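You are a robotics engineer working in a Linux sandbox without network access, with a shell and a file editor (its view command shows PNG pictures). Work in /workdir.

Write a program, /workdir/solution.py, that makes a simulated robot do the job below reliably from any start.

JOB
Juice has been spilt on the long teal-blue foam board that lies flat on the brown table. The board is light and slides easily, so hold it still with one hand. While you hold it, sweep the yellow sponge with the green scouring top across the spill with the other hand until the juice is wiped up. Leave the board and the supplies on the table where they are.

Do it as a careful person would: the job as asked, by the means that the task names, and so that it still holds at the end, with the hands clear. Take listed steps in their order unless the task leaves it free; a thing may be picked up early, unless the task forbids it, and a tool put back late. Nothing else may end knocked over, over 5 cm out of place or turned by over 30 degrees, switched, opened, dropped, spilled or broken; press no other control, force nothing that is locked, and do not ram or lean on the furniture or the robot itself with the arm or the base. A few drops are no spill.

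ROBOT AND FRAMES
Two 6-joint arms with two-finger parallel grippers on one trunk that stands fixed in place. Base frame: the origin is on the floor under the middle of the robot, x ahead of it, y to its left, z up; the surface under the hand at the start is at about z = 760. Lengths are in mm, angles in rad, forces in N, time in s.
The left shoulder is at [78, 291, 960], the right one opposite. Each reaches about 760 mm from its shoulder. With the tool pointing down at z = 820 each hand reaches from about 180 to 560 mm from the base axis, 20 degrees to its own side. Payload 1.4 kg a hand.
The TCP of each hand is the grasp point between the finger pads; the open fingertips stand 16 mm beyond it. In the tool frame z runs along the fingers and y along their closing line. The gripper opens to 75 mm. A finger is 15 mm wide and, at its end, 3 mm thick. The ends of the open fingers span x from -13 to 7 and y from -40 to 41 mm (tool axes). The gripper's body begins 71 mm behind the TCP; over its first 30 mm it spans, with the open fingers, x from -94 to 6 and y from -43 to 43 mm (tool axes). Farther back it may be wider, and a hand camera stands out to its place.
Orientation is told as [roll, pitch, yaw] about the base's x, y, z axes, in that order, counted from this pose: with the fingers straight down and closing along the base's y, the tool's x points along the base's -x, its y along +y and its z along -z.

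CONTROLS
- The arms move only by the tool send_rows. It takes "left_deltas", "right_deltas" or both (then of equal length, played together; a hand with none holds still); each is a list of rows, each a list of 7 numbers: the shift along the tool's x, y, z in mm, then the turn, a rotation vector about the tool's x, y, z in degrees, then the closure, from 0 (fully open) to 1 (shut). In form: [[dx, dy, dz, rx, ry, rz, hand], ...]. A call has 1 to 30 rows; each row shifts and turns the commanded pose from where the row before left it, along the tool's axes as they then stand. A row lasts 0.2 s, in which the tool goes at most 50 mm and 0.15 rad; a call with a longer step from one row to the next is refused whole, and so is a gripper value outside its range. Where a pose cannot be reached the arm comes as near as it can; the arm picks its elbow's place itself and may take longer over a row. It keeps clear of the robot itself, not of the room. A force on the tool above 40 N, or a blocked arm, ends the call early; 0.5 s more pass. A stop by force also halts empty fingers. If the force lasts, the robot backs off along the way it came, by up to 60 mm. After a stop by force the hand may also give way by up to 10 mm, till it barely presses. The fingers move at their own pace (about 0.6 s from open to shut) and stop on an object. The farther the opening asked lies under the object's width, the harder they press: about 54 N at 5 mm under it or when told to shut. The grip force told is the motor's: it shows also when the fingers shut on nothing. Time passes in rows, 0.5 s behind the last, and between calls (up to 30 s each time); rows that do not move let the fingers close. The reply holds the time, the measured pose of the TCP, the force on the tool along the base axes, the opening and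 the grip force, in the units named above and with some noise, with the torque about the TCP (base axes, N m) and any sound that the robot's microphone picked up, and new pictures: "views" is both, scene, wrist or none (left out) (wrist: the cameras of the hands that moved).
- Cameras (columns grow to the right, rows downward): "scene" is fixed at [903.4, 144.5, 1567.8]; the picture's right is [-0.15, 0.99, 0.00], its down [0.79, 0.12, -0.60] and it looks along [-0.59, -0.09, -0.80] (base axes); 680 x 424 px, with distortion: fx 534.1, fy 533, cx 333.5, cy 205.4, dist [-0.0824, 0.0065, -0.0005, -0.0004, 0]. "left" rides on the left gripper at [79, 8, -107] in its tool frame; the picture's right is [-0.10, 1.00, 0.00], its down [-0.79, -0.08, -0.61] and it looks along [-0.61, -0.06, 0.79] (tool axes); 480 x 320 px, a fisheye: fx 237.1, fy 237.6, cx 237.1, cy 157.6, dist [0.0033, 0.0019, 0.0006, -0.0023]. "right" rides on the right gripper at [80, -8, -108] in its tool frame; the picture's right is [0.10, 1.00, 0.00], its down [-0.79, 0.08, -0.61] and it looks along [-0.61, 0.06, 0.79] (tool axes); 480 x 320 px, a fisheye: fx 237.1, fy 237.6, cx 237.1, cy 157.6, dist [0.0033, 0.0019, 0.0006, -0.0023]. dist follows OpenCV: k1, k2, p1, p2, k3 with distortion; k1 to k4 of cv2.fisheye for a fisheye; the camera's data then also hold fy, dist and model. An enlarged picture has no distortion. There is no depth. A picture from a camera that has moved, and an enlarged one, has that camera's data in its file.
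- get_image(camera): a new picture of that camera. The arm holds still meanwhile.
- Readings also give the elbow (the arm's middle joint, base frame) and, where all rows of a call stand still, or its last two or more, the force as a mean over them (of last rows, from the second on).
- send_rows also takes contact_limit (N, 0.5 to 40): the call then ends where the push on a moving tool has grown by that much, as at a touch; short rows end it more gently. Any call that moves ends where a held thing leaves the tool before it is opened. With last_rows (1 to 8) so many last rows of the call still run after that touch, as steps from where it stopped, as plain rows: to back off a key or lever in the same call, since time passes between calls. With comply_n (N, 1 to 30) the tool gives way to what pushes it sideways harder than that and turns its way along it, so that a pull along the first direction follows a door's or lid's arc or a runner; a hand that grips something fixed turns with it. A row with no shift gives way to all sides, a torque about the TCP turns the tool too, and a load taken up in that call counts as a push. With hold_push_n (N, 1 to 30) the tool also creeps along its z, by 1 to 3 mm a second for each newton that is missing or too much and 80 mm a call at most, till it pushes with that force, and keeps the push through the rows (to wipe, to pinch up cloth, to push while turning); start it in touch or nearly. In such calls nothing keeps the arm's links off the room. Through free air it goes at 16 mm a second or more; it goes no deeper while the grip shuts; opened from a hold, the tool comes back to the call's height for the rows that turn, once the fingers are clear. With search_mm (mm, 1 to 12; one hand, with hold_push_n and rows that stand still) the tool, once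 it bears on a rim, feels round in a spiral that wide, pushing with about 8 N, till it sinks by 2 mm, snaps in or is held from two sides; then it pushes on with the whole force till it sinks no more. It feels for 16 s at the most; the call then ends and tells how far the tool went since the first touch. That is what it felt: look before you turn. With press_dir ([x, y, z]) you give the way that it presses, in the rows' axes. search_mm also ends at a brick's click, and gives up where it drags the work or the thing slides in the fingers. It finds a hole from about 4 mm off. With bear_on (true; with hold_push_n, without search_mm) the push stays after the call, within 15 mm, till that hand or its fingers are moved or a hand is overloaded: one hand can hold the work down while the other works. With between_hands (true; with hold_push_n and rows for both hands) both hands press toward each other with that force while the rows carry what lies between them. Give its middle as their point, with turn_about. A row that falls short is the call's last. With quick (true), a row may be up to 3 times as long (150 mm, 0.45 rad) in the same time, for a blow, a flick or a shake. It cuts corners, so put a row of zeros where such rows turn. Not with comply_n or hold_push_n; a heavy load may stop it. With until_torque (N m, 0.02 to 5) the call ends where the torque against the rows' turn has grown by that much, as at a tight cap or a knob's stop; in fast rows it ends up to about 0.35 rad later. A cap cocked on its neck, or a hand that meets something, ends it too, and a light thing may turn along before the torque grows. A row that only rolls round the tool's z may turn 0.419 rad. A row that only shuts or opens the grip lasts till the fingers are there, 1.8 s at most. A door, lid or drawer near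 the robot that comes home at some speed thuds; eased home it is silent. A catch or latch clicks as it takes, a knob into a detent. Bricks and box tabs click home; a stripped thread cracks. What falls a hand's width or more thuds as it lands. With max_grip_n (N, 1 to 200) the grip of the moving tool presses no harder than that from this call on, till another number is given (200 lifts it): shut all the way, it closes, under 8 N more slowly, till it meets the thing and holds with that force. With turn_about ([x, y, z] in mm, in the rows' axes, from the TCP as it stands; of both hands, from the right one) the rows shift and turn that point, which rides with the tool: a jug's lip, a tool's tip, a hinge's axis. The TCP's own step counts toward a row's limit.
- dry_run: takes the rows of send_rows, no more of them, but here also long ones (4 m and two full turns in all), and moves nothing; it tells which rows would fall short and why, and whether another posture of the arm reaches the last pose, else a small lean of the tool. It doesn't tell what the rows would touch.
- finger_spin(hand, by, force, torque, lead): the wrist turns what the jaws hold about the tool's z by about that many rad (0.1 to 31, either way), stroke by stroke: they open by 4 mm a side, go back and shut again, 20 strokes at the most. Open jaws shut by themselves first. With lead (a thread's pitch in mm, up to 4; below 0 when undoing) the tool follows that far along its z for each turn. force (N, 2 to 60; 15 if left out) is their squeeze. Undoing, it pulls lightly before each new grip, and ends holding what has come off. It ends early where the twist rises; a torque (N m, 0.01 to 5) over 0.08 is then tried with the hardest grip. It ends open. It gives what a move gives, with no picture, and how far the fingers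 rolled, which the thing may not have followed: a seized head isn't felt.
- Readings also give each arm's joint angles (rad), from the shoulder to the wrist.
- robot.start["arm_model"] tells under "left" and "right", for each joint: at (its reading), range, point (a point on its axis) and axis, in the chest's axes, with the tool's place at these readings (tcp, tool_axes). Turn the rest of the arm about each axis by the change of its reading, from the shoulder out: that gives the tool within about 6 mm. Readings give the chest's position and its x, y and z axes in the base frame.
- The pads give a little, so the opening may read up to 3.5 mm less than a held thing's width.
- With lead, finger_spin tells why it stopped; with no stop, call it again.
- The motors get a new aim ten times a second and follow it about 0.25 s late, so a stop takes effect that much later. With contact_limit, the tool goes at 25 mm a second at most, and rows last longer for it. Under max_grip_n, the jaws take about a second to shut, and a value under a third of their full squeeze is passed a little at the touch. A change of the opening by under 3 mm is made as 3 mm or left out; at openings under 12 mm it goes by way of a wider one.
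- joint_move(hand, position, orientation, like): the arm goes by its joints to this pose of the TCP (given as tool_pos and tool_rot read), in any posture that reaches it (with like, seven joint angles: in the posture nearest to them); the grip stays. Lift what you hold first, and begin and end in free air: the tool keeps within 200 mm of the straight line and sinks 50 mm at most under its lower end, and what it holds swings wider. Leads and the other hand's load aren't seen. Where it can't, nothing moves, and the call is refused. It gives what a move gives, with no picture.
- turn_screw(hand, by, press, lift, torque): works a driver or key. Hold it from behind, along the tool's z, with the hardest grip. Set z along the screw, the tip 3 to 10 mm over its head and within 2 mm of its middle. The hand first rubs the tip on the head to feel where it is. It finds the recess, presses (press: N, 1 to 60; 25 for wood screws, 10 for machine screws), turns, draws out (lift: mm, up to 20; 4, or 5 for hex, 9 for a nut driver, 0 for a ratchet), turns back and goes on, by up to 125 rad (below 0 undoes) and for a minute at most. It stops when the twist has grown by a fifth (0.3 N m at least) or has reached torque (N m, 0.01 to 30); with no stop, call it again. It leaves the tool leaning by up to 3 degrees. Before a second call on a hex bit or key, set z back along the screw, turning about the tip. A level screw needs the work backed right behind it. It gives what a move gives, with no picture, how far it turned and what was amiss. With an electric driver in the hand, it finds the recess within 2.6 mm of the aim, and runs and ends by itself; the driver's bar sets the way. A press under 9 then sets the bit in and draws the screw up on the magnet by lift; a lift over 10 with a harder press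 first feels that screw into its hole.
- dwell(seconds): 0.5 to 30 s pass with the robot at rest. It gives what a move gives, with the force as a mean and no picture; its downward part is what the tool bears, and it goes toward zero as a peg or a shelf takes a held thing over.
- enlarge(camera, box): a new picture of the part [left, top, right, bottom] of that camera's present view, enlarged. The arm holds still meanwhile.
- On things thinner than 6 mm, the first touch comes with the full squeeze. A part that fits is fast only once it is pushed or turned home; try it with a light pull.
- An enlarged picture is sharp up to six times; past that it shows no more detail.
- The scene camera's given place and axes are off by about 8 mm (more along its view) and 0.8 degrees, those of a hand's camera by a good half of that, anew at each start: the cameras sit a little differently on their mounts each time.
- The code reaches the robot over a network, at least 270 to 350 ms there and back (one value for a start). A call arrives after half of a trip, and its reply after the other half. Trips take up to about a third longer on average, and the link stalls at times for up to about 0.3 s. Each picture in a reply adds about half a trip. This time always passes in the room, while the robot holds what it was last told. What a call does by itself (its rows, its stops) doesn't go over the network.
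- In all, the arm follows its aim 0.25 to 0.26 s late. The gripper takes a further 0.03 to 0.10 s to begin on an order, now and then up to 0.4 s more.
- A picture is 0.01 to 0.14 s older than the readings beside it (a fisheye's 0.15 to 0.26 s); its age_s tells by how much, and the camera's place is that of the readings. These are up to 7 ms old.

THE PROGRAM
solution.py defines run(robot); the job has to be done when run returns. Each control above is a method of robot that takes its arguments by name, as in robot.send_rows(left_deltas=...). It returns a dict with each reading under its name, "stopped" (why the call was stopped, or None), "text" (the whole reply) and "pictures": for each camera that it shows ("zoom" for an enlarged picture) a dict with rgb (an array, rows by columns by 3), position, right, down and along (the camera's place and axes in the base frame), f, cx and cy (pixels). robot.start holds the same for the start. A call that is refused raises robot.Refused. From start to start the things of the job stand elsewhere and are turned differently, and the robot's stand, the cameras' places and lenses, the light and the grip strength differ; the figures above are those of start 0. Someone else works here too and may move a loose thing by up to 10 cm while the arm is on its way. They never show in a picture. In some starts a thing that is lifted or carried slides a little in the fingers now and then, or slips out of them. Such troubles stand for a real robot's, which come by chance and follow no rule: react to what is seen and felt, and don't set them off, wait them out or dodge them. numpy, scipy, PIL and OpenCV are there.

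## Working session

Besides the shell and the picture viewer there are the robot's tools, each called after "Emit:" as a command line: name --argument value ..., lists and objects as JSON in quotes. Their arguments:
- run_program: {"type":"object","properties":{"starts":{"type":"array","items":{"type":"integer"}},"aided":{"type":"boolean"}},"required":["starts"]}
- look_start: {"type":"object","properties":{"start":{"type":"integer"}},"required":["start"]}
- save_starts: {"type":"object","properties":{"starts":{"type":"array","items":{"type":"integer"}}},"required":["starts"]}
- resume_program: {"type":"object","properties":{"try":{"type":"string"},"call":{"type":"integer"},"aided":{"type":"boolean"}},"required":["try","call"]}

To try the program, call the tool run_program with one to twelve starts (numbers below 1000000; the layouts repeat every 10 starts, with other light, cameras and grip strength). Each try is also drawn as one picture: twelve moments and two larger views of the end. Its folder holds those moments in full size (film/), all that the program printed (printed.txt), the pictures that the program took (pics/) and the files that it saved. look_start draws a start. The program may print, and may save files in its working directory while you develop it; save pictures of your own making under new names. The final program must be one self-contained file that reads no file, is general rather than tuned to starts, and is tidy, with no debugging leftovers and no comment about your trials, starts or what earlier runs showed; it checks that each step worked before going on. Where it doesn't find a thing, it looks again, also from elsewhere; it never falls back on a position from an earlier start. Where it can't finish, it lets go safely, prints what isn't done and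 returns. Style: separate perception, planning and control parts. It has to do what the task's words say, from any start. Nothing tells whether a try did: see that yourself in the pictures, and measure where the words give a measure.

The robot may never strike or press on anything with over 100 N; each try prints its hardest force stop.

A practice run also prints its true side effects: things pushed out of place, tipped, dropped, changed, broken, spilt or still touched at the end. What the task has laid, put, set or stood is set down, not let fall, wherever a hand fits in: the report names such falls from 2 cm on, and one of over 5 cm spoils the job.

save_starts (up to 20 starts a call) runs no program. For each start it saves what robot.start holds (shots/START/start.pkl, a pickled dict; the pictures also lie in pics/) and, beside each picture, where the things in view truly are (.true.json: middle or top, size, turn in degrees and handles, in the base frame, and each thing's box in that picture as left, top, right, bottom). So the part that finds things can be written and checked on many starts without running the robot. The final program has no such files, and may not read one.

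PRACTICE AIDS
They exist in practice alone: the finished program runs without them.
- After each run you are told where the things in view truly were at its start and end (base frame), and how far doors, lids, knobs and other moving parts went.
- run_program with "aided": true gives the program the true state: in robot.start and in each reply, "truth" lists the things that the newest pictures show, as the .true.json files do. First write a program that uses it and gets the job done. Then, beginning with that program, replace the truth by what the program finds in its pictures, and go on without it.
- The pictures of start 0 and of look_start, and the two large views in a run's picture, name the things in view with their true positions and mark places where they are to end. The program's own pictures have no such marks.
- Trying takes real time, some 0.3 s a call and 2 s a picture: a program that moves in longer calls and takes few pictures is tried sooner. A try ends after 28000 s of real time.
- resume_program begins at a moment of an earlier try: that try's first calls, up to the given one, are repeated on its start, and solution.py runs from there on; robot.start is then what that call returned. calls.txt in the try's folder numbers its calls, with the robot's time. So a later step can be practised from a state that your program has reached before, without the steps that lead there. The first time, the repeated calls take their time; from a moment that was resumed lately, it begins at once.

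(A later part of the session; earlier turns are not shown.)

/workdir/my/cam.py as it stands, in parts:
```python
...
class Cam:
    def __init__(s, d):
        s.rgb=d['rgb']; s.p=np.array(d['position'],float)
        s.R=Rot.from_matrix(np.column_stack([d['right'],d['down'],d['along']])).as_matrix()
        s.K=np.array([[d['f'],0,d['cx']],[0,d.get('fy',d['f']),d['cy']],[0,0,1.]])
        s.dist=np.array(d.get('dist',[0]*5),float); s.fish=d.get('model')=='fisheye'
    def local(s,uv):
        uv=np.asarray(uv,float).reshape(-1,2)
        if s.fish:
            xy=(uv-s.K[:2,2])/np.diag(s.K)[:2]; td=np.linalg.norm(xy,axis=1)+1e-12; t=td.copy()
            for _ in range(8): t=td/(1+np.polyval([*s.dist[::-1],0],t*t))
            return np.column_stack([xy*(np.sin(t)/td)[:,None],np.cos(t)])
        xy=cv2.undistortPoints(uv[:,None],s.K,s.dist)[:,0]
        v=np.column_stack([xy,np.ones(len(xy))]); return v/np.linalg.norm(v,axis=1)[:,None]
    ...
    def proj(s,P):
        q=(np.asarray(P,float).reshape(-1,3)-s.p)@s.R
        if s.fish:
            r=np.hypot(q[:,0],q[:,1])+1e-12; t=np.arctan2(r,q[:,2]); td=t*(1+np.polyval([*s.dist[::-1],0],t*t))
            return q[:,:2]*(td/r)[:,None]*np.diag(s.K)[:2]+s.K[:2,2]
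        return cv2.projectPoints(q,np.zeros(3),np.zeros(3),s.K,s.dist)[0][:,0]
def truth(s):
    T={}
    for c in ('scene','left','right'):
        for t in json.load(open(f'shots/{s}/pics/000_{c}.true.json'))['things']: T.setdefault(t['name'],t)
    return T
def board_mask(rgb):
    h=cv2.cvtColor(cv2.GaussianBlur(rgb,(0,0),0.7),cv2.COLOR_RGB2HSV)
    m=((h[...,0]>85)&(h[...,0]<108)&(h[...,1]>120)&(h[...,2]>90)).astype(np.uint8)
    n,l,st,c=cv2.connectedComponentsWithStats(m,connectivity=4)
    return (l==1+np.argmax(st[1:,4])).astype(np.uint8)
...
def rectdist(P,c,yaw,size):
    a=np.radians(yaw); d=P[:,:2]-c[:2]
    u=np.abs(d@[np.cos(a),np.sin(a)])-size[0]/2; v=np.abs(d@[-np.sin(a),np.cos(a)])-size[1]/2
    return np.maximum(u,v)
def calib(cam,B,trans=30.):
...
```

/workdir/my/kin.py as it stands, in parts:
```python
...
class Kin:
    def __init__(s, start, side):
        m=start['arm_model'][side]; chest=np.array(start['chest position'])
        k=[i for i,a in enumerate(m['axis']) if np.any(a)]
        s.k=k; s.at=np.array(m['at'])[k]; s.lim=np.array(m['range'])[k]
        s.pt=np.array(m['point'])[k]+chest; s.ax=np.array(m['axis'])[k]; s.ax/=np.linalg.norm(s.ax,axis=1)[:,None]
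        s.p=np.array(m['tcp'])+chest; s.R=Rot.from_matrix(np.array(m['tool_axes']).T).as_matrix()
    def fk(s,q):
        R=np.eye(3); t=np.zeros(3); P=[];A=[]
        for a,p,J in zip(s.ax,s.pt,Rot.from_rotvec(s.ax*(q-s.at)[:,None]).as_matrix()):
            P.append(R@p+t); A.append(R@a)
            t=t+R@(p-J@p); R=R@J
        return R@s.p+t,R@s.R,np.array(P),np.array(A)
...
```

View /workdir/my/a.png

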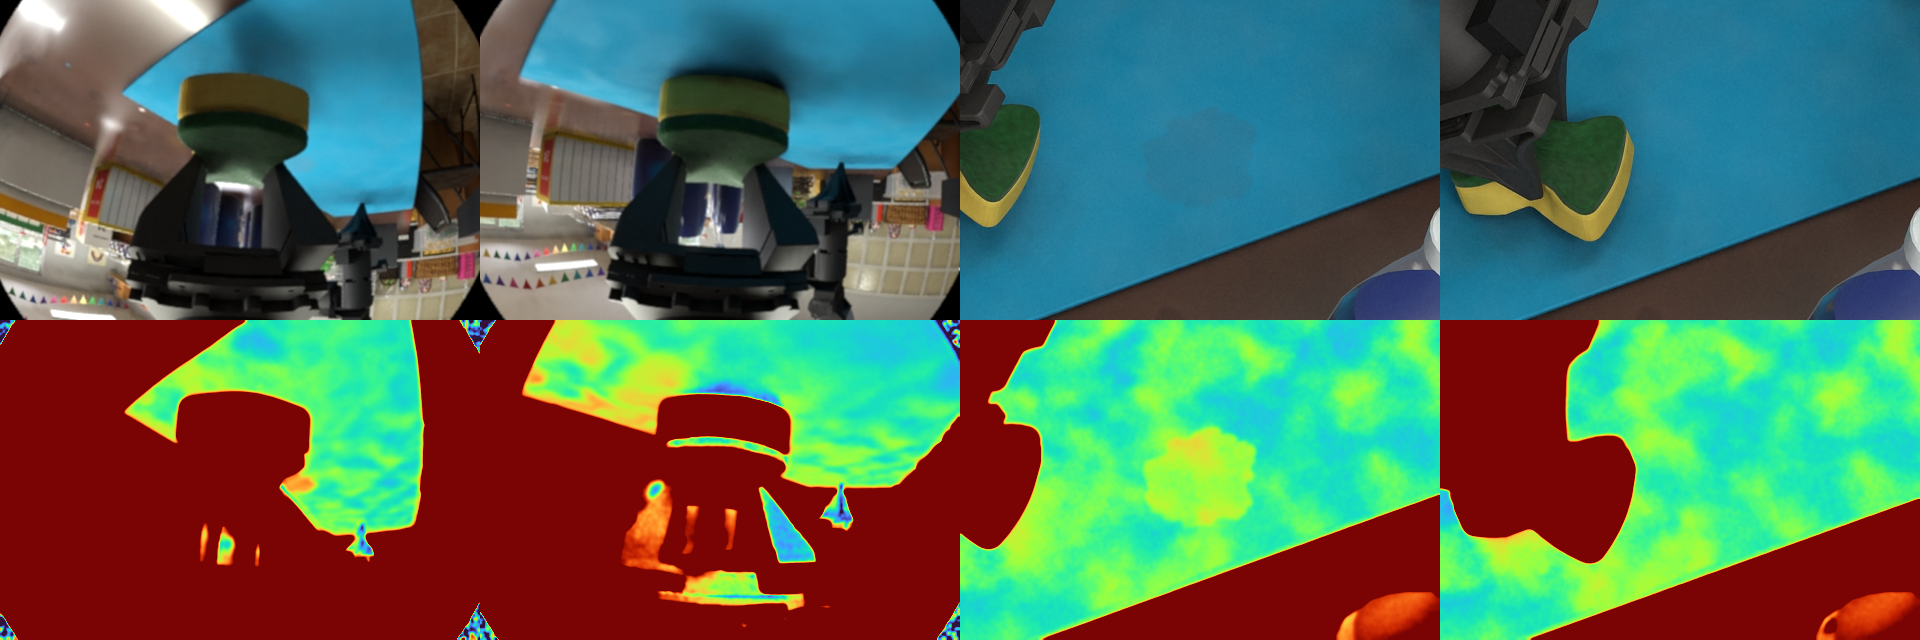

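```bash
cd /workdir; cat > my/c5.py <<'E'
from cam import *
from PIL import Image
# colour statistics of table / board / sponge in the wrist and scene pictures
def samp(cam,P):
    uv=cam.proj(P); H,W=cam.rgb.shape[:2]; ok=(uv[:,0]>0)&(uv[:,0]<W-1)&(uv[:,1]>0)&(uv[:,1]<H-1)
    uv=np.round(uv[ok]).astype(int); return cv2.GaussianBlur(cam.rgb,(0,0),1)[uv[:,1],uv[:,0]].astype(float)
tiles=[]
for s in range(20):
    d=pickle.load(open(f'shots/{s}/start.pkl','rb')); T=truth(s); b=np.array(T['teal foam board']['centre']); off=np.array(T['dish soap bottle']['centre'])*0
    out=f'{s:2d} '
    for c in ('scene','right'):
        cam=Cam(d['pictures'][c]); x,_,_=calib(cam,T['teal foam board'],10); cam.R=Rot.from_rotvec(np.radians(x[:3])).as_matrix()@cam.R; cam.p+=x[3:]
        g=np.random.default_rng(0).uniform(-1,1,(200,3))
        bo=np.median(samp(cam,b+[0,0,3]+g*[80,200,0]),0); ta=np.median(samp(cam,b+[0,-400,-2]+g*[50,50,0]),0)
        sp=np.median(samp(cam,np.array(T['sponge']['centre'])+[0,0,16]+g*[15,15,0]),0)
        bx=samp(cam,b+[130,-485,80]+g*[20,0,40]); bx=np.median(bx,0) if len(bx) else np.zeros(3)
        out+=f"{c[0]} board{bo.astype(int)} table{ta.astype(int)} green{sp.astype(int)} box{bx.astype(int)} | "
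    print(out)
E
python3 my/c5.py
```

```text
 0 s board[ 40 143 180] table[64 41 32] green[47 94 54] box[111  69  32] | r board[ 40 135 171] table[58 41 33] green[57 94 64] box[95 61 32] | 
 1 s board[ 37 132 163] table[60 41 33] green[46 79 46] box[92 57 27] | r board[ 45 145 175] table[75 54 44] green[50 86 50] box[41 24 18] | 
 2 s board[ 34 125 157] table[50 33 26] green[37 74 40] box[93 57 29] | r board[ 51 166 200] table[95 76 66] green[ 68 110  69] box[65 43 22] | 
 3 s board[ 40 149 190] table[55 37 31] green[46 87 55] box[100  65  33] | r board[ 42 135 164] table[70 51 43] green[45 79 47] box[80 51 26] | 
 4 s board[ 39 131 161] table[58 36 27] green[43 80 44] box[103  62  30] | r board[ 50 151 191] table[72 50 42] green[ 70 107  72] box[111  69  37] | 
 5 s board[ 48 143 160] table[71 39 27] green[52 87 43] box[115  60  25] | r board[ 51 158 184] table[80 53 41] green[ 70 107  65] box[101  61  31] | 
 6 s board[ 37 128 161] table[56 35 27] green[39 69 40] box[54 38 32] | r board[ 49 157 184] table[78 52 40] green[54 88 52] box[101  61  29] | 
 7 s board[ 40 139 166] table[67 45 37] green[45 85 47] box[104  63  30] | r board[ 69 203 242] table[100  71  57] green[34 38 40] box[130  83  45] | 
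 8 s board[ 40 140 173] table[62 40 31] green[50 92 51] box[109  64  30] | r board[ 43 138 171] table[61 42 34] green[58 95 60] box[94 58 30] | 
 9 s board[ 44 146 180] table[57 34 27] green[53 92 55] box[93 54 25] | r board[ 75 223 254] table[98 69 57] green[ 99 148 100] box[142  90  48] | 
10 s board[ 41 131 162] table[49 31 24] green[49 84 51] box[89 54 26] | r board[ 50 154 185] table[69 46 36] green[ 65 102  63] box[102  61  31] | 
11 s board[ 34 114 145] table[58 39 32] green[27 56 29] box[92 59 35] | r board[ 44 150 188] table[74 53 43] green[28 29 28] box[92 59 30] | 
12 s board[ 54 173 210] table[68 44 35] green[ 91 126  91] box[83 71 49] | r board[ 48 158 192] table[71 51 42] green[ 61 101  64] box[104  67  34] | 
13 s board[ 51 163 195] table[68 47 39] green[ 73 105  70] box[114  71  34] | r board[ 46 147 175] table[68 48 37] green[21 22 22] box[103  64  32] | 
14 s board[ 45 146 174] table[67 40 28] green[52 93 49] box[117  66  30] | r board[ 50 160 195] table[70 48 39] green[ 73 111  74] box[113  70  37] | 
15 s board[ 35 130 161] table[58 39 31] green[41 79 43] box[100  61  29] | r board[ 44 142 172] table[64 43 33] green[58 95 59] box[99 62 30] | 
16 s board[ 48 166 203] table[72 45 34] green[ 58 101  60] box[115  71  34] | r board[ 46 143 172] table[72 50 40] green[18 16 14] box[103  63  31] | 
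17 s board[ 52 166 203] table[70 48 39] green[ 58 103  62] box[127  78  38] | r board[ 50 171 216] table[74 55 48] green[38 64 51] box[65 44 24] | 
18 s board[ 36 119 143] table[53 32 24] green[39 73 37] box[100  57  27] | r board[ 51 162 194] table[76 51 40] green[ 70 110  70] box[121  76  38] | 
19 s board[ 44 154 192] table[73 51 43] green[54 99 60] box[114  71  37] | r board[ 52 162 195] table[77 54 43] green[ 72 110  72] box[108  67  34] | 
```

```bash
cd /workdir; cat > my/c6.py <<'E'
from cam import *
from kin import *
from lib0 import rot
import copy
def outline(score):
    m=(score>0.5).astype(np.uint8); n,l,st,_=cv2.connectedComponentsWithStats(m,connectivity=4)
    if n<2: return np.zeros((0,2))
    m=(l==1+np.argmax(st[1:,4])).astype(np.uint8)
    c=max(cv2.findContours(m,cv2.RETR_EXTERNAL,cv2.CHAIN_APPROX_NONE)[0],key=len)[:,0]
    H,W=m.shape; c=c[(c[:,0]>2)&(c[:,0]<W-3)&(c[:,1]>2)&(c[:,1]<H-3)]
    gy,gx=np.gradient(score); g=np.c_[gx[c[:,1],c[:,0]],gy[c[:,1],c[:,0]]]; n2=(g*g).sum(1)+1e-6
    return (c+np.clip(g*((0.5-score[c[:,1],c[:,0]])/n2)[:,None],-1.5,1.5))[n2>0.08**2]
def bscore(rgb):
    f=cv2.GaussianBlur(rgb.astype(np.float32),(0,0),0.8); t=(f[...,1]+f[...,2])/2-f[...,0]
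    m=board_mask(rgb)>0; ok=(f[...,1]>0.62*f[...,2])
    return np.where(ok|(t<0.3*np.median(t[m])),t/np.median(t[m]),0)
def gscore(rgb):
    f=cv2.GaussianBlur(rgb.astype(np.float32),(0,0),0.8); return 0.5+((f[...,1]-np.maximum(f[...,0],f[...,2]))/(f[...,1]+10)-0.1)*2.5
def sdist(P,poly):
    # signed distance to convex polygon (ccw)
    e=np.roll(poly,-1,0)-poly; n=np.c_[e[:,1],-e[:,0]]; n/=np.linalg.norm(n,axis=1)[:,None]+1e-9
    return ((P[:,None]-poly[None])*n[None]).sum(2).max(1)
def analyse(items,T,model):
    B=T['teal foam board']; S=T['sponge']; C=np.array(S['corners'])[:,:2]; c=C.mean(0)
    e=max([C[1]-C[0],C[2]-C[1]],key=np.linalg.norm); a=np.arctan2(e[1],e[0]); Rz=np.array([[np.cos(a),-np.sin(a)],[np.sin(a),np.cos(a)]])
    rr=np.array([[sx*(45-5)+5*np.cos(t+o),sy*(30-5)+5*np.sin(t+o)] for sx,sy,o in((1,1,0),(-1,1,np.pi/2),(-1,-1,np.pi),(1,-1,1.5*np.pi)) for t in(0,.52,1.05,1.57)])@Rz.T+c
    obs=[]
    for tag,r,K,useb,uses in items:
        cam=Cam(r['pictures']['right']); q=np.array(r['right_joint angles'])[K.k]; p,R,P,A=K.fk(q)
        eb=cam.local(outline(bscore(cam.rgb))[::3]) if useb else None
        es=cam.local(outline(gscore(cam.rgb))[::3]) if uses else None
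        obs.append((tag,cam,np.array(r['right_tool_pos']),R,P,A,eb,es))
    def pose(x,o):
        tag,cam,p,R,P,A,eb,es=o; dq=np.radians(x[:6])
        w=A.T@dq; t=np.cross(A,p-P).T@dq if model=='joint' else x[12:15]
        Q=Rot.from_rotvec(w).as_matrix()
        return Q@Rot.from_rotvec(R@np.radians(x[6:9])).as_matrix()@cam.R, p+t+Q@(cam.p+R@x[9:12]-p),w,t
    def res(x,o):
        Rc,pc,_,_=pose(x,o); out=[]
        if o[6] is not None:
            d=o[6]@Rc.T; t=(765-pc[2])/np.minimum(d[:,2],-0.05); out.append(rectdist(pc+d*t[:,None],np.array(B['centre']),B['yaw'],B['size'])/t*237*np.sqrt(-np.minimum(d[:,2],-0.05)))
        if o[7] is not None:
            d=o[7]@Rc.T; t=(792-pc[2])/np.minimum(d[:,2],-0.05); P=(pc+d*t[:,None])[:,:2]
            low=pc[:2]+(rr-pc[:2])*(pc[2]-792)/(pc[2]-785); pts=np.vstack([rr,low]).astype(np.float32)
            hull=np.vstack([rr,low])[cv2.convexHull(pts,returnPoints=False)[:,0]]
            out.append(sdist(P,hull)/t*237*np.sqrt(-np.minimum(d[:,2],-0.05)))
        return np.concatenate(out)
    def f(x):
        r=np.concatenate([res(x,o) for o in obs]); return np.r_[np.sign(r)*sc*np.sqrt(np.log1p((r/sc)**2))*0.4,x[:6]/2,x[6:9]/0.5,x[9:12]/3,x[12:]/5]
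    x=np.zeros(15)
    for sc in (10,3,1): x=least_squares(f,x).x
    print(model,'dq',x[:6],'mount',x[6:12],'t',x[12:],'cost',(f(x)**2).sum())
    for o in obs:
        r=res(x,o); _,_,w,t=pose(x,o); print(f'   {o[0]:6s} med|r| {np.median(abs(r)):.2f} w',np.degrees(w),'tcp',t)
l2=pickle.load(open('runs/002_start0/log.pkl','rb')); K=Kin(l2[0][1],'right')
it=[(t,r,K,t!='r5',t in('start','r7','r5')) for t,r in l2 if 'right' in r['pictures'] and t in('start','r1','r2','r3','r4','r5','r7')]
for m in('joint','tcp'): analyse(it,truth(0),m)
l3=pickle.load(open('runs/003_start2/log.pkl','rb')); K=Kin(l3[0][1],'right')
it=[(t,r,K,t in('start','look'),True) for t,r in l3 if 'right' in r['pictures'] and t in('start','look','pre','pre2','down')]
for m in('joint','tcp'): analyse(it,truth(2),m)
E
python3 my/c6.py
```

```text
joint dq [-0.64  1.4  -0.67  0.95 -0.74 -3.16] mount [ 0.03  0.16 -0.07 -1.46 -1.68 -6.85] t [0. 0. 0.] cost 410.3166194898642
   start  med|r| 0.36 w [-0.25  1.79  2.52] tcp [ 0.2  -3.9  -3.75]
   r1     med|r| 0.24 w [-0.2   1.8   2.53] tcp [-0.62 -5.45 -5.94]
   r2     med|r| 0.59 w [-0.08  1.85  2.51] tcp [-3.38 -3.56 -6.09]
   r3     med|r| 1.54 w [-0.2   1.82  2.53] tcp [-1.3  -5.85 -6.04]
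   r4     med|r| 0.16 w [-2.64  1.33  2.12] tcp [ 0.3  -5.93 -8.95]
   r5     med|r| 1.44 w [-2.53  1.35  2.09] tcp [  0.18  -6.45 -10.19]
   r7     med|r| 1.28 w [-2.63  1.32  2.12] tcp [ 0.88 -5.46 -8.61]
tcp dq [-0.42  0.75  0.75  0.75 -1.04 -3.06] mount [-0.18 -0.76  0.02  3.69 -6.14 -6.93] t [ 2.4  -1.66 -7.99] cost 421.5123844372364
   start  med|r| 0.56 w [-0.31  2.43  2.64] tcp [ 2.4  -1.66 -7.99]
   r1     med|r| 0.53 w [-0.24  2.45  2.64] tcp [ 2.4  -1.66 -7.99]
   r2     med|r| 0.38 w [-0.08  2.49  2.63] tcp [ 2.4  -1.66 -7.99]
   r3     med|r| 1.04 w [-0.22  2.46  2.64] tcp [ 2.4  -1.66 -7.99]
   r4     med|r| 0.15 w [-2.71  1.94  2.46] tcp [ 2.4  -1.66 -7.99]
   r5     med|r| 1.56 w [-2.54  1.96  2.44] tcp [ 2.4  -1.66 -7.99]
   r7     med|r| 1.44 w [-2.7   1.92  2.46] tcp [ 2.4  -1.66 -7.99]
joint dq [ 0.5   1.9  -2.74  1.34  0.87 -2.32] mount [ 0.11 -0.11 -0.05  6.03 -1.9  -7.42] t [0. 0. 0.] cost 106.19439580617365
   start  med|r| 0.30 w [-1.01 -0.04  2.82] tcp [5.39 1.73 1.15]
   look   med|r| 0.40 w [-1.88  0.1   2.31] tcp [5.4  1.65 1.87]
   pre    med|r| 0.51 w [-1.73  0.75  2.42] tcp [ 0.72  1.53 -3.28]
   pre2   med|r| 0.69 w [-1.74  0.78  2.4 ] tcp [ 1.28  1.79 -3.5 ]
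   down   med|r| 0.92 w [-1.73  0.79  2.41] tcp [ 1.34  1.83 -3.89]
tcp dq [ 0.67 -0.3  -0.3  -0.3   0.64 -2.31] mount [ 0.66  0.14 -0.01  6.88 -3.62 -7.84] t [ 4.77  3.75 -3.25] cost 109.81235285644676
   start  med|r| 0.28 w [-0.08 -1.12  2.98] tcp [ 4.77  3.75 -3.25]
   look   med|r| 0.44 w [-1.07 -1.07  2.55] tcp [ 4.77  3.75 -3.25]
   pre    med|r| 1.12 w [-0.98 -0.46  2.63] tcp [ 4.77  3.75 -3.25]
   pre2   med|r| 0.59 w [-1.02 -0.45  2.61] tcp [ 4.77  3.75 -3.25]
   down   med|r| 0.95 w [-1.01 -0.44  2.62] tcp [ 4.77  3.75 -3.25]
```

```bash
cd /workdir; cat > my/c7.py <<'E'
from cam import *
from kin import *
from PIL import Image
l2=pickle.load(open('runs/002_start0/log.pkl','rb')); K=Kin(l2[0][1],'right'); T=truth(0)
x,_,_=calib(Cam(l2[0][1]['pictures']['scene']),T['teal foam board'],10)
dq=np.radians([-0.64,1.4,-0.67,0.95,-0.74,-3.16])
S=[(-3,39,8,9),(-8,44,-20,13),(-12,52,-52,17),(-45,54,-72,16),(-78,54,-72,16)]
S=[(a,s*b,c,r) for a,b,c,r in S for s in(1,-1)]+[(-44,0,-95,50),(-44,0,-130,42),(80,-8,-108,22)]
out=[]
for i,(t,r) in enumerate(l2):
    if t=='z':
        rr=l2[i-1][1]; cam=Cam(r['pictures']['zoom']); cam.R=Rot.from_rotvec(np.radians(x[:3])).as_matrix()@cam.R; cam.p+=x[3:]
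        p,R,P,A=K.fk(np.array(rr['right_joint angles'])[K.k]+dq)
        im=cv2.resize((255*(cam.rgb/255)**0.6).astype(np.uint8),None,fx=2,fy=2,interpolation=cv2.INTER_CUBIC)
        L=[(p+R@np.array(s[:3]),s[3]) for s in S]+[(P[4],38),(P[3],42),((P[3]*2+P[2])/3,38)]
        for c,rad in L:
            uv=cam.proj(c)[0]*2+0.5; d=(c-cam.p)@cam.R[:,2]
            cv2.circle(im,tuple(uv.round().astype(int)),int(rad*2*cam.K[0,0]/d),(255,255,0),1,cv2.LINE_AA)
        out.append(im[100:,300:900])
Image.fromarray(np.hstack(out)).save('my/a.png')
E
python3 my/c7.py
```

```text
(no output)
```

View /workdir/my/a.png

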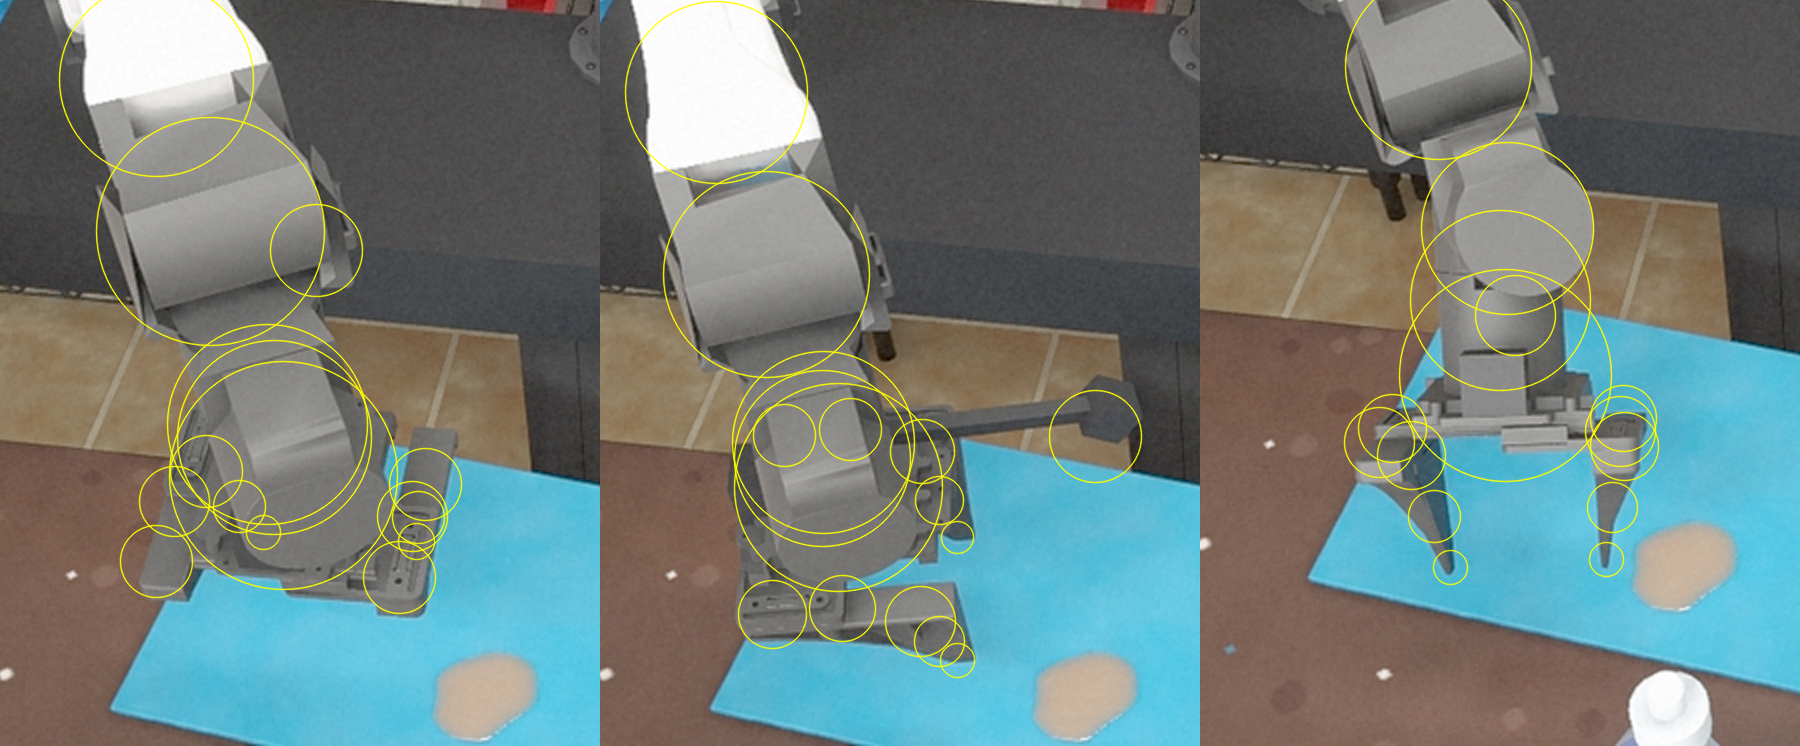

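```bash
cd /workdir; cat > my/main.py <<'E'
"""Wipe a juice spill off a foam board: one hand holds the board down, the other works the sponge.

Lengths are in mm. A pose is [x, y, z, heading, tilt, roll], its angles in degrees: the
heading turns the hand about the vertical, the tilt points the fingers forward along the
heading, and the roll leans the hand sideways about the heading.
"""

from dataclasses import dataclass

import cv2
import numpy as np
from scipy.optimize import least_squares
from scipy.spatial.transform import Rotation

TABLE_Z = 760.0
BOARD_Z = TABLE_Z + 5.0
SPONGE_SIZE = np.array([90.0, 60.0])
SCOURER_HEIGHT = 28.0  # middle of the green layer over the sponge's bottom
FINGERTIPS = np.array([[x, y, 16.0] for x in (-13.0, 7.0) for y in (-39.0, 39.0)])
FINGERS_DOWN = np.diag([-1.0, 1.0, -1.0])
OPEN, SHUT = 0.0, 1.0


class Mishap(Exception):
    """A step did not work; it may be tried again."""


class GiveUp(Exception):
    """The job cannot be finished."""


# ----------------------------------------------------------------------------- geometry

def direction(heading):
    return np.array([np.cos(np.radians(heading)), np.sin(np.radians(heading))])


def heading_of(vector):
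    return np.degrees(np.arctan2(vector[1], vector[0]))


def half_turn(angle):
    """The same line's direction, between -90 and 90 degrees."""
    return (angle + 90.0) % 180.0 - 90.0


def turn_matrix(rotation_vector):
    return Rotation.from_rotvec(rotation_vector).as_matrix()


def tool_axes(poses):
    """The tool's x, y and z axes, as columns, for one pose or many."""
    angles = np.asarray(poses, float)[..., [3, 5, 4]] * [1, 1, -1]
    return Rotation.from_euler("ZXY", angles, degrees=True).as_matrix() @ FINGERS_DOWN


def make_pose(place, z, heading, tilt, roll=0.0):
    return np.array([place[0], place[1], z, heading, tilt, roll], float)


def raised(pose, by):
    return pose + [0, 0, by, 0, 0, 0]


def backed_off(pose, by):
    """The pose drawn back along the fingers."""
    return np.r_[pose[:3] - by * tool_axes(pose)[:, 2], pose[3:]]


def tip_drop(pose):
    """How far the lowest fingertip lies under the TCP."""
    return -(FINGERTIPS @ tool_axes(pose)[2]).min()


def interpolate(start, end, step, turn=6.0):
    """Evenly spaced poses after start, up to and including end."""
    change = end - start
    count = int(np.ceil(max(1.0, np.linalg.norm(change[:3]) / step, np.linalg.norm(change[3:]) / turn)))
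    return start + np.outer(np.arange(1, count + 1) / count, change)


@dataclass
class Patch:
    """A level rectangle; its heading runs along the first of its two sizes."""
    centre: np.ndarray
    heading: float
    size: np.ndarray

    @classmethod
    def around(cls, points):
        centre, size, angle = cv2.minAreaRect(np.asarray(points, np.float32))
        if size[0] < size[1]:
            size, angle = size[::-1], angle + 90.0
        return cls(np.array(centre), half_turn(angle), np.array(size))

    @property
    def axes(self):
        return np.array([direction(self.heading), direction(self.heading + 90.0)])

    def to_local(self, points):
        return (points - self.centre) @ self.axes.T

    def to_world(self, local):
        return self.centre + np.asarray(local) @ self.axes

    def outside(self, points):
        """How far points lie outside the rectangle; negative inside."""
        return (np.abs(self.to_local(points)) - self.size / 2).max(axis=-1)

    def matches(self, other, distance, angle):
        return (np.linalg.norm(self.centre - other.centre) < distance
                and abs(half_turn(self.heading - other.heading)) < angle)


class Kinematics:
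    """Forward and inverse kinematics of one arm, for many postures at once."""

    ELBOW, WRIST_PITCH, WRIST_YAW = 2, 3, 4

    def __init__(self, model, chest):
        self.moving = [i for i, axis in enumerate(model["axis"]) if any(axis)]
        self.rest = np.array(model["at"])[self.moving]
        self.limits = np.array(model["range"])[self.moving].T
        self.points = np.array(model["point"])[self.moving] + chest
        self.spindles = np.array(model["axis"])[self.moving]
        self.spindles /= np.linalg.norm(self.spindles, axis=1, keepdims=True)
        self.tcp = np.array(model["tcp"]) + chest
        self.axes = Rotation.from_matrix(np.transpose(model["tool_axes"])).as_matrix()

    def forward(self, joints):
        """The TCP, the tool's axes, and each joint's place and axis."""
        joints = np.atleast_2d(joints)
        turn = np.tile(np.eye(3), (len(joints), 1, 1))
        shift = np.zeros((len(joints), 3))
        points, spindles = [], []
        for point, spindle, angle in zip(self.points, self.spindles, (joints - self.rest).T):
            points.append(turn @ point + shift)
            spindles.append(turn @ spindle)
            turn = turn @ turn_matrix(np.outer(angle, spindle))
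            shift = points[-1] - turn @ point
        return turn @ self.tcp + shift, turn @ self.axes, np.stack(points, 1), np.stack(spindles, 1)

    def inverse(self, poses):
        """Joint angles nearest to the poses, and whether each pose is reached with room to spare."""
        poses = np.atleast_2d(poses)
        goal_axes = tool_axes(poses)
        joints = np.tile([0.4, 0.6, 1.5, 0.6, 1.57, 0.0], (len(poses), 1))
        lever = 200.0
        for _ in range(40):
            tcp, axes, points, spindles = self.forward(joints)
            twist = Rotation.from_matrix(goal_axes @ axes.transpose(0, 2, 1)).as_rotvec()
            error = np.hstack([poses[:, :3] - tcp, lever * twist])
            if np.abs(error).max() < 0.1:
                break
            jacobian = np.concatenate([np.cross(spindles, tcp[:, None] - points), lever * spindles], axis=2)
            normal = jacobian @ jacobian.transpose(0, 2, 1) + 50.0 * np.eye(6)
            step = np.linalg.solve(normal, jacobian @ error[..., None])[..., 0]
            step /= np.maximum(1.0, np.abs(step).max(axis=1, keepdims=True) / 0.4)
            joints = np.clip(joints + step, *self.limits)
        room = np.minimum(joints - self.limits[0], self.limits[1] - joints)
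        return joints, (np.abs(error).max(axis=1) < 1.0) & (room.min(axis=1) > 0.1) & (room[:, self.ELBOW] > 0.5)


# --------------------------------------------------------------------------- perception

class Calibration:
    """How a camera, and the arm that carries it, differ from their readings."""

    def __init__(self, kinematics=None):
        self.kinematics = kinematics
        degree = np.radians(1.0)
        if kinematics is None:
            self.spread = np.r_[[6.0] * 3, [0.6 * degree] * 3]
        else:
            self.spread = np.r_[[3.0] * 3, [0.4 * degree] * 3, np.array([0.8, 0.8, 1.2, 1.5, 1.5, 2.2]) * degree]
        self.values = np.zeros(len(self.spread))  # camera shift, camera turn, joint offsets

    @property
    def joint_offsets(self):
        return self.values[6:]


class View:
    """A picture with the model of the camera that took it."""

    def __init__(self, picture, calibration, joints=None):
        self.colours = cv2.GaussianBlur(picture["rgb"].astype(np.float32), (0, 0), 0.8) + 1.0
        self.calibration, self.joints = calibration, joints
        self.origin = np.array(picture["position"], float)
        self.axes = np.column_stack([picture["right"], picture["down"], picture["along"]])
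        self.focal = np.array([picture["f"], picture.get("fy", picture["f"])])
        self.middle = np.array([picture["cx"], picture["cy"]])
        self.fisheye = picture.get("model") == "fisheye"
        dist = list(picture.get("dist", [0.0, 0.0]))
        self.lens = (dist if self.fisheye else dist[:2])[::-1] + [1.0]

    def camera(self):
        """The camera's calibrated place and axes."""
        values = self.calibration.values
        origin, axes = self.origin + self.axes @ values[:3], self.axes @ turn_matrix(values[3:6])
        if self.joints is None:
            return origin, axes
        tcp, tool, _, _ = self.calibration.kinematics.forward([self.joints, self.joints + values[6:]])
        turn = tool[1] @ tool[0].T
        return tcp[1] + turn @ (origin - tcp[0]), turn @ axes

    def rays(self, pixels):
        """Unit sight lines through the pixels, in the camera's axes."""
        flat = (np.asarray(pixels, float) - self.middle) / self.focal
        seen = np.linalg.norm(flat, axis=1) + 1e-9
        ideal = seen
        for _ in range(6):
            ideal = seen / np.polyval(self.lens, ideal ** 2)
        angle = ideal if self.fisheye else np.arctan(ideal)
        return np.column_stack([flat * (np.sin(angle) / seen)[:, None], np.cos(angle)])

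    def cast(self, rays, z):
        """Where the sight lines meet a level plane, and how many mm a pixel spans there."""
        origin, axes = self.camera()
        lines = rays @ axes.T
        steepness = np.maximum(-lines[:, 2], 0.02)
        reach = (origin[2] - z) / steepness
        return origin[:2] + lines[:, :2] * reach[:, None], reach / (self.focal[0] * np.sqrt(steepness))

    def pixels_of(self, local):
        """The pixels of points given in the camera's axes."""
        radius = np.linalg.norm(local[..., :2], axis=-1) + 1e-9
        angle = np.minimum(np.arctan2(radius, local[..., 2]), 1.3)
        ideal = angle if self.fisheye else np.minimum(np.tan(angle), 1.5)
        scale = ideal * np.polyval(self.lens, ideal ** 2) / radius
        return local[..., :2] * scale[..., None] * self.focal + self.middle

    def plan_view(self, grid, z):
        """The colours seen at a grid of places on a level plane; black where out of sight."""
        origin, axes = self.camera()
        points = np.concatenate([grid, np.full(grid.shape[:-1] + (1,), z)], axis=-1)
        pixels = self.pixels_of((points - origin) @ axes).astype(np.float32)
        return cv2.remap(self.colours, pixels, None, cv2.INTER_LINEAR, borderValue=(1, 1, 1))


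def channels(colours):
    return np.moveaxis(colours, -1, 0)


def is_teal(colours):
    red, green, blue = channels(colours)
    return (red < 0.55 * blue) & (green > 0.65 * blue) & (green < 1.1 * blue) & (blue > 70)


def is_green(colours):
    red, green, blue = channels(colours)
    return (green > 1.15 * red) & (green > 1.15 * blue) & (green > 18)


def is_yellow(colours):
    red, green, blue = channels(colours)
    return (green > 0.8 * red) & (red > 0.7 * green) & (blue < 0.62 * green) & (green > 25)


def is_juice(colours):
    red, green, blue = channels(colours)
    return (red > 0.9 * blue) & (green < 0.88 * red) & (blue > 0.4 * red) & (red > 90)


def is_table(colours):
    red, green, blue = channels(colours)
    return ((red > 1.08 * green) & (red < 2.0 * green) & (red > 30)
            & (green > 0.95 * blue) & (green < 1.65 * blue))


def opened(mask, size):
    disc = cv2.getStructuringElement(cv2.MORPH_ELLIPSE, (size, size))
    return cv2.morphologyEx(mask.astype(np.uint8), cv2.MORPH_OPEN, disc) > 0


def grown(mask, size):
    return cv2.dilate(mask.astype(np.uint8), cv2.getStructuringElement(cv2.MORPH_ELLIPSE, (size, size))) > 0


def blobs(mask, least):
    """The mask's connected parts with at least so many pixels, the largest first."""
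    count, labels, stats, _ = cv2.connectedComponentsWithStats(mask.astype(np.uint8), connectivity=4)
    areas = stats[:, cv2.CC_STAT_AREA]
    return [labels == i for i in sorted(range(1, count), key=lambda i: -areas[i]) if areas[i] >= least]


def outline(mask):
    contours, _ = cv2.findContours(mask.astype(np.uint8), cv2.RETR_EXTERNAL, cv2.CHAIN_APPROX_NONE)
    return max(contours, key=len)[:, 0]


def within_reach(places):
    return (places[..., 0] > 130) & (places[..., 0] < 800) & (np.abs(places[..., 1]) < 680)


def board_edges(view):
    """Sight lines to the outline of the board, or None where it is not in the picture."""
    red, green, blue = channels(view.colours)
    tealness = (green + blue) / 2 - red
    for blob in blobs(opened(is_teal(view.colours), 3), 2500):
        places, _ = view.cast(view.rays(outline(blob)), BOARD_Z)
        if within_reach(places).mean() < 0.8:
            continue
        level = tealness / np.median(tealness[blob])
        pixels = outline(blobs(grown(blob, 5) & (level > 0.5), 1)[0])
        pixels = pixels[((pixels > 3) & (pixels < np.array(level.shape[::-1]) - 4)).all(axis=1)]
        at = pixels[:, 1], pixels[:, 0]
        slope = np.column_stack([g[at] for g in np.gradient(level)[::-1]])
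        sharpness = (slope ** 2).sum(axis=1) + 1e-9
        exact = pixels + np.clip(slope * ((0.5 - level[at]) / sharpness)[:, None], -1.5, 1.5)
        exact = exact[sharpness > 0.1 ** 2]
        if len(exact) > 100:
            return view.rays(exact[::max(1, len(exact) // 120)])
    return None


def fingertip_shift(view):
    """How far the camera sits to the side of its given place, by the open fingertips against the board."""
    tcp, tool, _, _ = view.calibration.kinematics.forward(view.joints)
    tips = (tcp[0] + np.array([[5.0, -38.0, 14.5], [5.0, 38.0, 14.5]]) @ tool[0].T - view.origin) @ view.axes
    misses = []
    for column, row in view.pixels_of(tips):
        left, top = int(column) - 22, int(row) - 22
        window = view.colours[top:top + 45, left:left + 45]
        teal = is_teal(window)
        if teal[:6].mean() < 0.95:
            return None
        fingers = blobs(window[..., 2] < 0.55 * np.median(window[teal][:, 2]), 40)
        if not fingers or not fingers[0][-1].any():
            return None
        rows, columns = np.nonzero(fingers[0])
        misses.append(left + columns[rows <= rows.min() + 2].mean() - column)
    if abs(misses[0] - misses[1]) > 10:
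        return None
    return -np.mean(misses) / view.focal[0] * np.linalg.norm(tips, axis=1).mean()


def find_board(views):
    """Fit the board's rectangle to its edges in all views, and with it the cameras' calibrations."""
    edges = [(view, rays) for view in views if (rays := board_edges(view)) is not None]
    if not edges:
        return None
    cameras = list({id(view.calibration): view.calibration for view, _ in edges}.values())
    earlier = [camera.values for camera in cameras]
    bounds = np.cumsum([5] + [len(camera.spread) for camera in cameras])
    tips = [(view.calibration, shift) for view, _ in edges
            if view.joints is not None and (shift := fingertip_shift(view)) is not None]

    def apply(x):
        for camera, part in zip(cameras, np.split(x, bounds)[1:]):
            camera.values = part * camera.spread
        return Patch(x[:2] * 10, x[2], x[3:5] * 10)

    def edge_misses(board):
        cast = [view.cast(rays, BOARD_Z) for view, rays in edges]
        return np.concatenate([board.outside(places) / pixel for places, pixel in cast])

    def cost(x, tolerance):
        misses = edge_misses(apply(x))
        damped = 0.5 * np.sign(misses) * np.sqrt(np.log1p((misses / tolerance) ** 2))
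        return np.r_[damped, x[5:], [(camera.values[0] - shift) / 0.7 for camera, shift in tips]]

    guess = Patch.around(np.vstack([view.cast(rays, BOARD_Z)[0] for view, rays in edges]))
    x = np.concatenate([guess.centre / 10, [guess.heading], guess.size / 10]
                       + [camera.values / camera.spread for camera in cameras])
    for tolerance in (12.0, 4.0, 1.2):
        x = least_squares(cost, x, args=(tolerance,), max_nfev=12, ftol=1e-3).x
    board = apply(x)
    if np.mean(np.abs(edge_misses(board)) < 2.0) < 0.55 or board.size.min() < 100:
        for camera, values in zip(cameras, earlier):
            camera.values = values
        return None
    board.heading %= 180.0
    return board


def board_grid(board, cell=2.0, rim=8.0):
    along, across = (np.arange(rim - half, half - rim, cell) for half in board.size / 2)
    return board.to_world(np.stack(np.meshgrid(along, across), axis=-1))


def find_spill(views, board):
    """The rectangle, square to the board, that holds all juice seen on it; None if there is none."""
    grid = board_grid(board)
    wet = np.zeros(grid.shape[:2], bool)
    for view in views:
        for blob in blobs(opened(is_juice(view.plan_view(grid, BOARD_Z)), 3), 12):
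            wet |= blob
    if not wet.any():
        return None
    local = board.to_local(grid[wet])
    low, high = local.min(axis=0), local.max(axis=0)
    return Patch(board.to_world((low + high) / 2), board.heading, high - low)


def find_sponge(view, board):
    """The green top, next to yellow, that is most like the sponge's, and whether all of it shows."""
    yellow = opened(is_yellow(view.colours), 2)
    found = []
    for blob in blobs(opened(is_green(view.colours), 3), 60):
        rays = view.rays(outline(blob))
        places, _ = view.cast(rays, TABLE_Z + SCOURER_HEIGHT)
        top = Patch.around(places)
        if board.outside(top.centre) < 0:
            top = Patch.around(view.cast(rays, BOARD_Z + SCOURER_HEIGHT)[0])
        excess = top.size - SPONGE_SIZE
        if within_reach(places).all() and excess.max() < 45 and (grown(blob, 9) & yellow).any():
            whole = excess.min() > -8 and excess.max() < 25
            found.append((np.abs(excess - 4).sum(), top, whole))
    return min(found, key=lambda item: item[0])[1:] if found else (None, False)


class Ground:
    """A map of the distance from each place on the table to the nearest thing that stands on it."""

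    CELL = 4.0
    CORNER = np.array([100.0, -700.0])

    def __init__(self, views, board, hold):
        steps = np.meshgrid(np.arange(200), np.arange(350), indexing="ij")
        grid = self.CORNER + self.CELL * np.stack(steps, axis=-1)
        near_edge = board.centre[0] - board.size[1] / 2
        free = (board.outside(grid) < 12) | (grid[..., 0] < near_edge + 20)
        for view in views:
            colours = view.plan_view(grid, TABLE_Z)
            green = opened(is_green(colours), 3)
            free |= opened(is_table(colours), 3) | grown(green, 3) | (is_yellow(colours) & grown(green, 21))
        taken = opened(~free, 5) | (np.linalg.norm(grid - hold[:2], axis=-1) < 85)
        self.distance = self.CELL * (cv2.distanceTransform((~taken).astype(np.uint8), cv2.DIST_L2, 5)
                                     - cv2.distanceTransform(taken.astype(np.uint8), cv2.DIST_L2, 5))

    def room_at(self, places):
        cells = np.round((places[..., :2] - self.CORNER) / self.CELL).astype(int)
        cells = np.clip(cells, 0, np.array(self.distance.shape) - 1)
        return self.distance[cells[..., 0], cells[..., 1]]


# ----------------------------------------------------------------------------- planning

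TIP_CLEARANCE = 9.0    # fingertips over the sponge's bottom in the grip
HOVER = 70.0           # back along the fingers from the grip
CARRY_LIFT = 22.0      # low, so that a sponge that slips out has no fall to speak of
PRESS_DEPTH = 22.0     # the soft arm turns this into a push of a few newtons
STROKE_COUNT = 6

# Balls that enclose the open hand and its camera: x, y, z in the tool's axes, and radius.
HAND_BALLS = np.array(
    [[x, side * y, z, radius] for side in (-1, 1) for x, y, z, radius in
     [(-3, 39, 8, 9), (-8, 44, -20, 13), (-8, 53, -58, 16), (-45, 54, -72, 16), (-78, 54, -72, 16), (88, 8, -118, 20)]]
    + [[-44, 0, -95, 50], [-44, 0, -130, 42]], float)


@dataclass
class Plan:
    """One trip of the sponge: where it is taken, how the hand stands to wipe, where it is left."""
    take: np.ndarray
    wipe_heading: float
    leave: np.ndarray


def clearances(kinematics, ground, poses):
    """For each pose, the room between the arm and the things on the table; -inf if out of reach."""
    joints, reached = kinematics.inverse(poses)
    tcp, axes, points, _ = kinematics.forward(joints)
    balls = tcp[:, None] + HAND_BALLS[:, :3] @ axes.transpose(0, 2, 1)
    wrist = points[:, [kinematics.WRIST_PITCH, kinematics.WRIST_YAW]]
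    room = np.minimum((ground.room_at(balls) - HAND_BALLS[:, 3]).min(axis=1), ground.room_at(wrist).min(axis=1) - 45)
    behind_tips = HAND_BALLS[:, 2] < -30
    high_enough = (balls[..., 2] - HAND_BALLS[:, 3])[:, behind_tips].min(axis=1) > BOARD_Z + 18
    return np.where(reached & high_enough, room, -np.inf)


def grip_pose(sponge, board, heading, tilt, roll):
    """The pose that holds the sponge by its long sides, the fingertips just clear of its bottom."""
    floor = BOARD_Z if board.outside(sponge.centre) < 0 else TABLE_Z
    level = make_pose(sponge.centre, 0.0, heading, tilt)
    return make_pose(sponge.centre, floor + tip_drop(level) + TIP_CLEARANCE, heading, tilt, roll)


def best_grip(kinematics, ground, sponge, board, tilt):
    """The roomiest grip of the sponge with this tilt, and its merit."""
    headings = [h for h in sponge.heading + np.array([-180.0, 0.0, 180.0]) if abs(h) < 150]
    poses = np.array([grip_pose(sponge, board, h, tilt, roll) for h in headings for roll in (0, -5, 5, -10, 10)])
    stages = np.vstack([poses, [backed_off(pose, HOVER) for pose in poses]])
    room = clearances(kinematics, ground, stages).reshape(2, -1).min(axis=0)
    merit = np.minimum(room, 25.0) - 0.5 * np.abs(poses[:, 5]) - 0.02 * np.abs(poses[:, 3])
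    return poses[merit.argmax()], merit.max()


def stroke_places(spill, board, side):
    """Where the sponge's middle goes: from beside the spill to and fro along the board, lane by lane."""
    middle = board.to_local(spill.centre)
    lanes = max(2, int(np.ceil(spill.size[1] / 35)))
    offsets = ((np.arange(lanes) + 0.5) / lanes - 0.5) * spill.size[1]
    offsets = np.resize(offsets, max(STROKE_COUNT, 2 * lanes) // 2)
    reach = spill.size[0] / 2 + 22
    local = [[side * (reach + 25), offsets[0]]]
    for offset in offsets:
        local += [[side * reach, offset], [-side * reach, offset], [side * reach, offset]]
    inner = board.size / 2 - 35
    return board.to_world(np.clip(middle + np.array(local), -inner, inner))


def best_wipe_heading(kinematics, ground, places, tilt):
    """The heading, as near to the arm's own as it can be, that reaches all strokes; and its merit."""
    along_arm = heading_of(places.mean(axis=0) - kinematics.points[0, :2])
    swings = np.array([0.0, -12.0, 12.0, -25.0, 25.0, -40.0, 40.0])
    poses = [make_pose(place, BOARD_Z + 25, along_arm + swing, tilt) for swing in swings for place in places]
    room = clearances(kinematics, ground, np.array(poses)).reshape(len(swings), -1).min(axis=1)
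    merit = np.minimum(room, 15.0) - 0.1 * np.abs(swings)
    return along_arm + swings[merit.argmax()], merit.max()


def plan_trip(kinematics, ground, board, sponge, home, strokes):
    """The sponge keeps its angle in the fingers, so one tilt has to suit taking, wiping and leaving."""
    best, best_merit = None, -np.inf
    for tilt in (0, 10, 18, 24, 30, 34, 38, 42):
        take, take_merit = best_grip(kinematics, ground, sponge, board, tilt)
        leave, leave_merit = (take, take_merit) if home is sponge else best_grip(kinematics, ground, home, board, tilt)
        heading, wipe_merit = (0.0, 0.0) if strokes is None else best_wipe_heading(kinematics, ground, strokes, tilt)
        merit = min(take_merit, leave_merit) + wipe_merit - 0.15 * abs(tilt - 30)
        if merit > best_merit:
            best, best_merit = Plan(take, heading, leave), merit
    return best


def gateway(ground, pose, towards):
    """The pose moved out into the open, where the hand has room to turn."""
    places = pose[:2] + np.array([r * direction(h) for r in (0, 50, 100, 140) for h in range(0, 360, 15)])
    way = np.linalg.norm(places - pose[:2], axis=1) + np.linalg.norm(places - towards[:2], axis=1)
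    return np.r_[places[(np.minimum(ground.room_at(places), 175) - 0.3 * way).argmax()], pose[2:]]


def hold_pose(board, spill, side):
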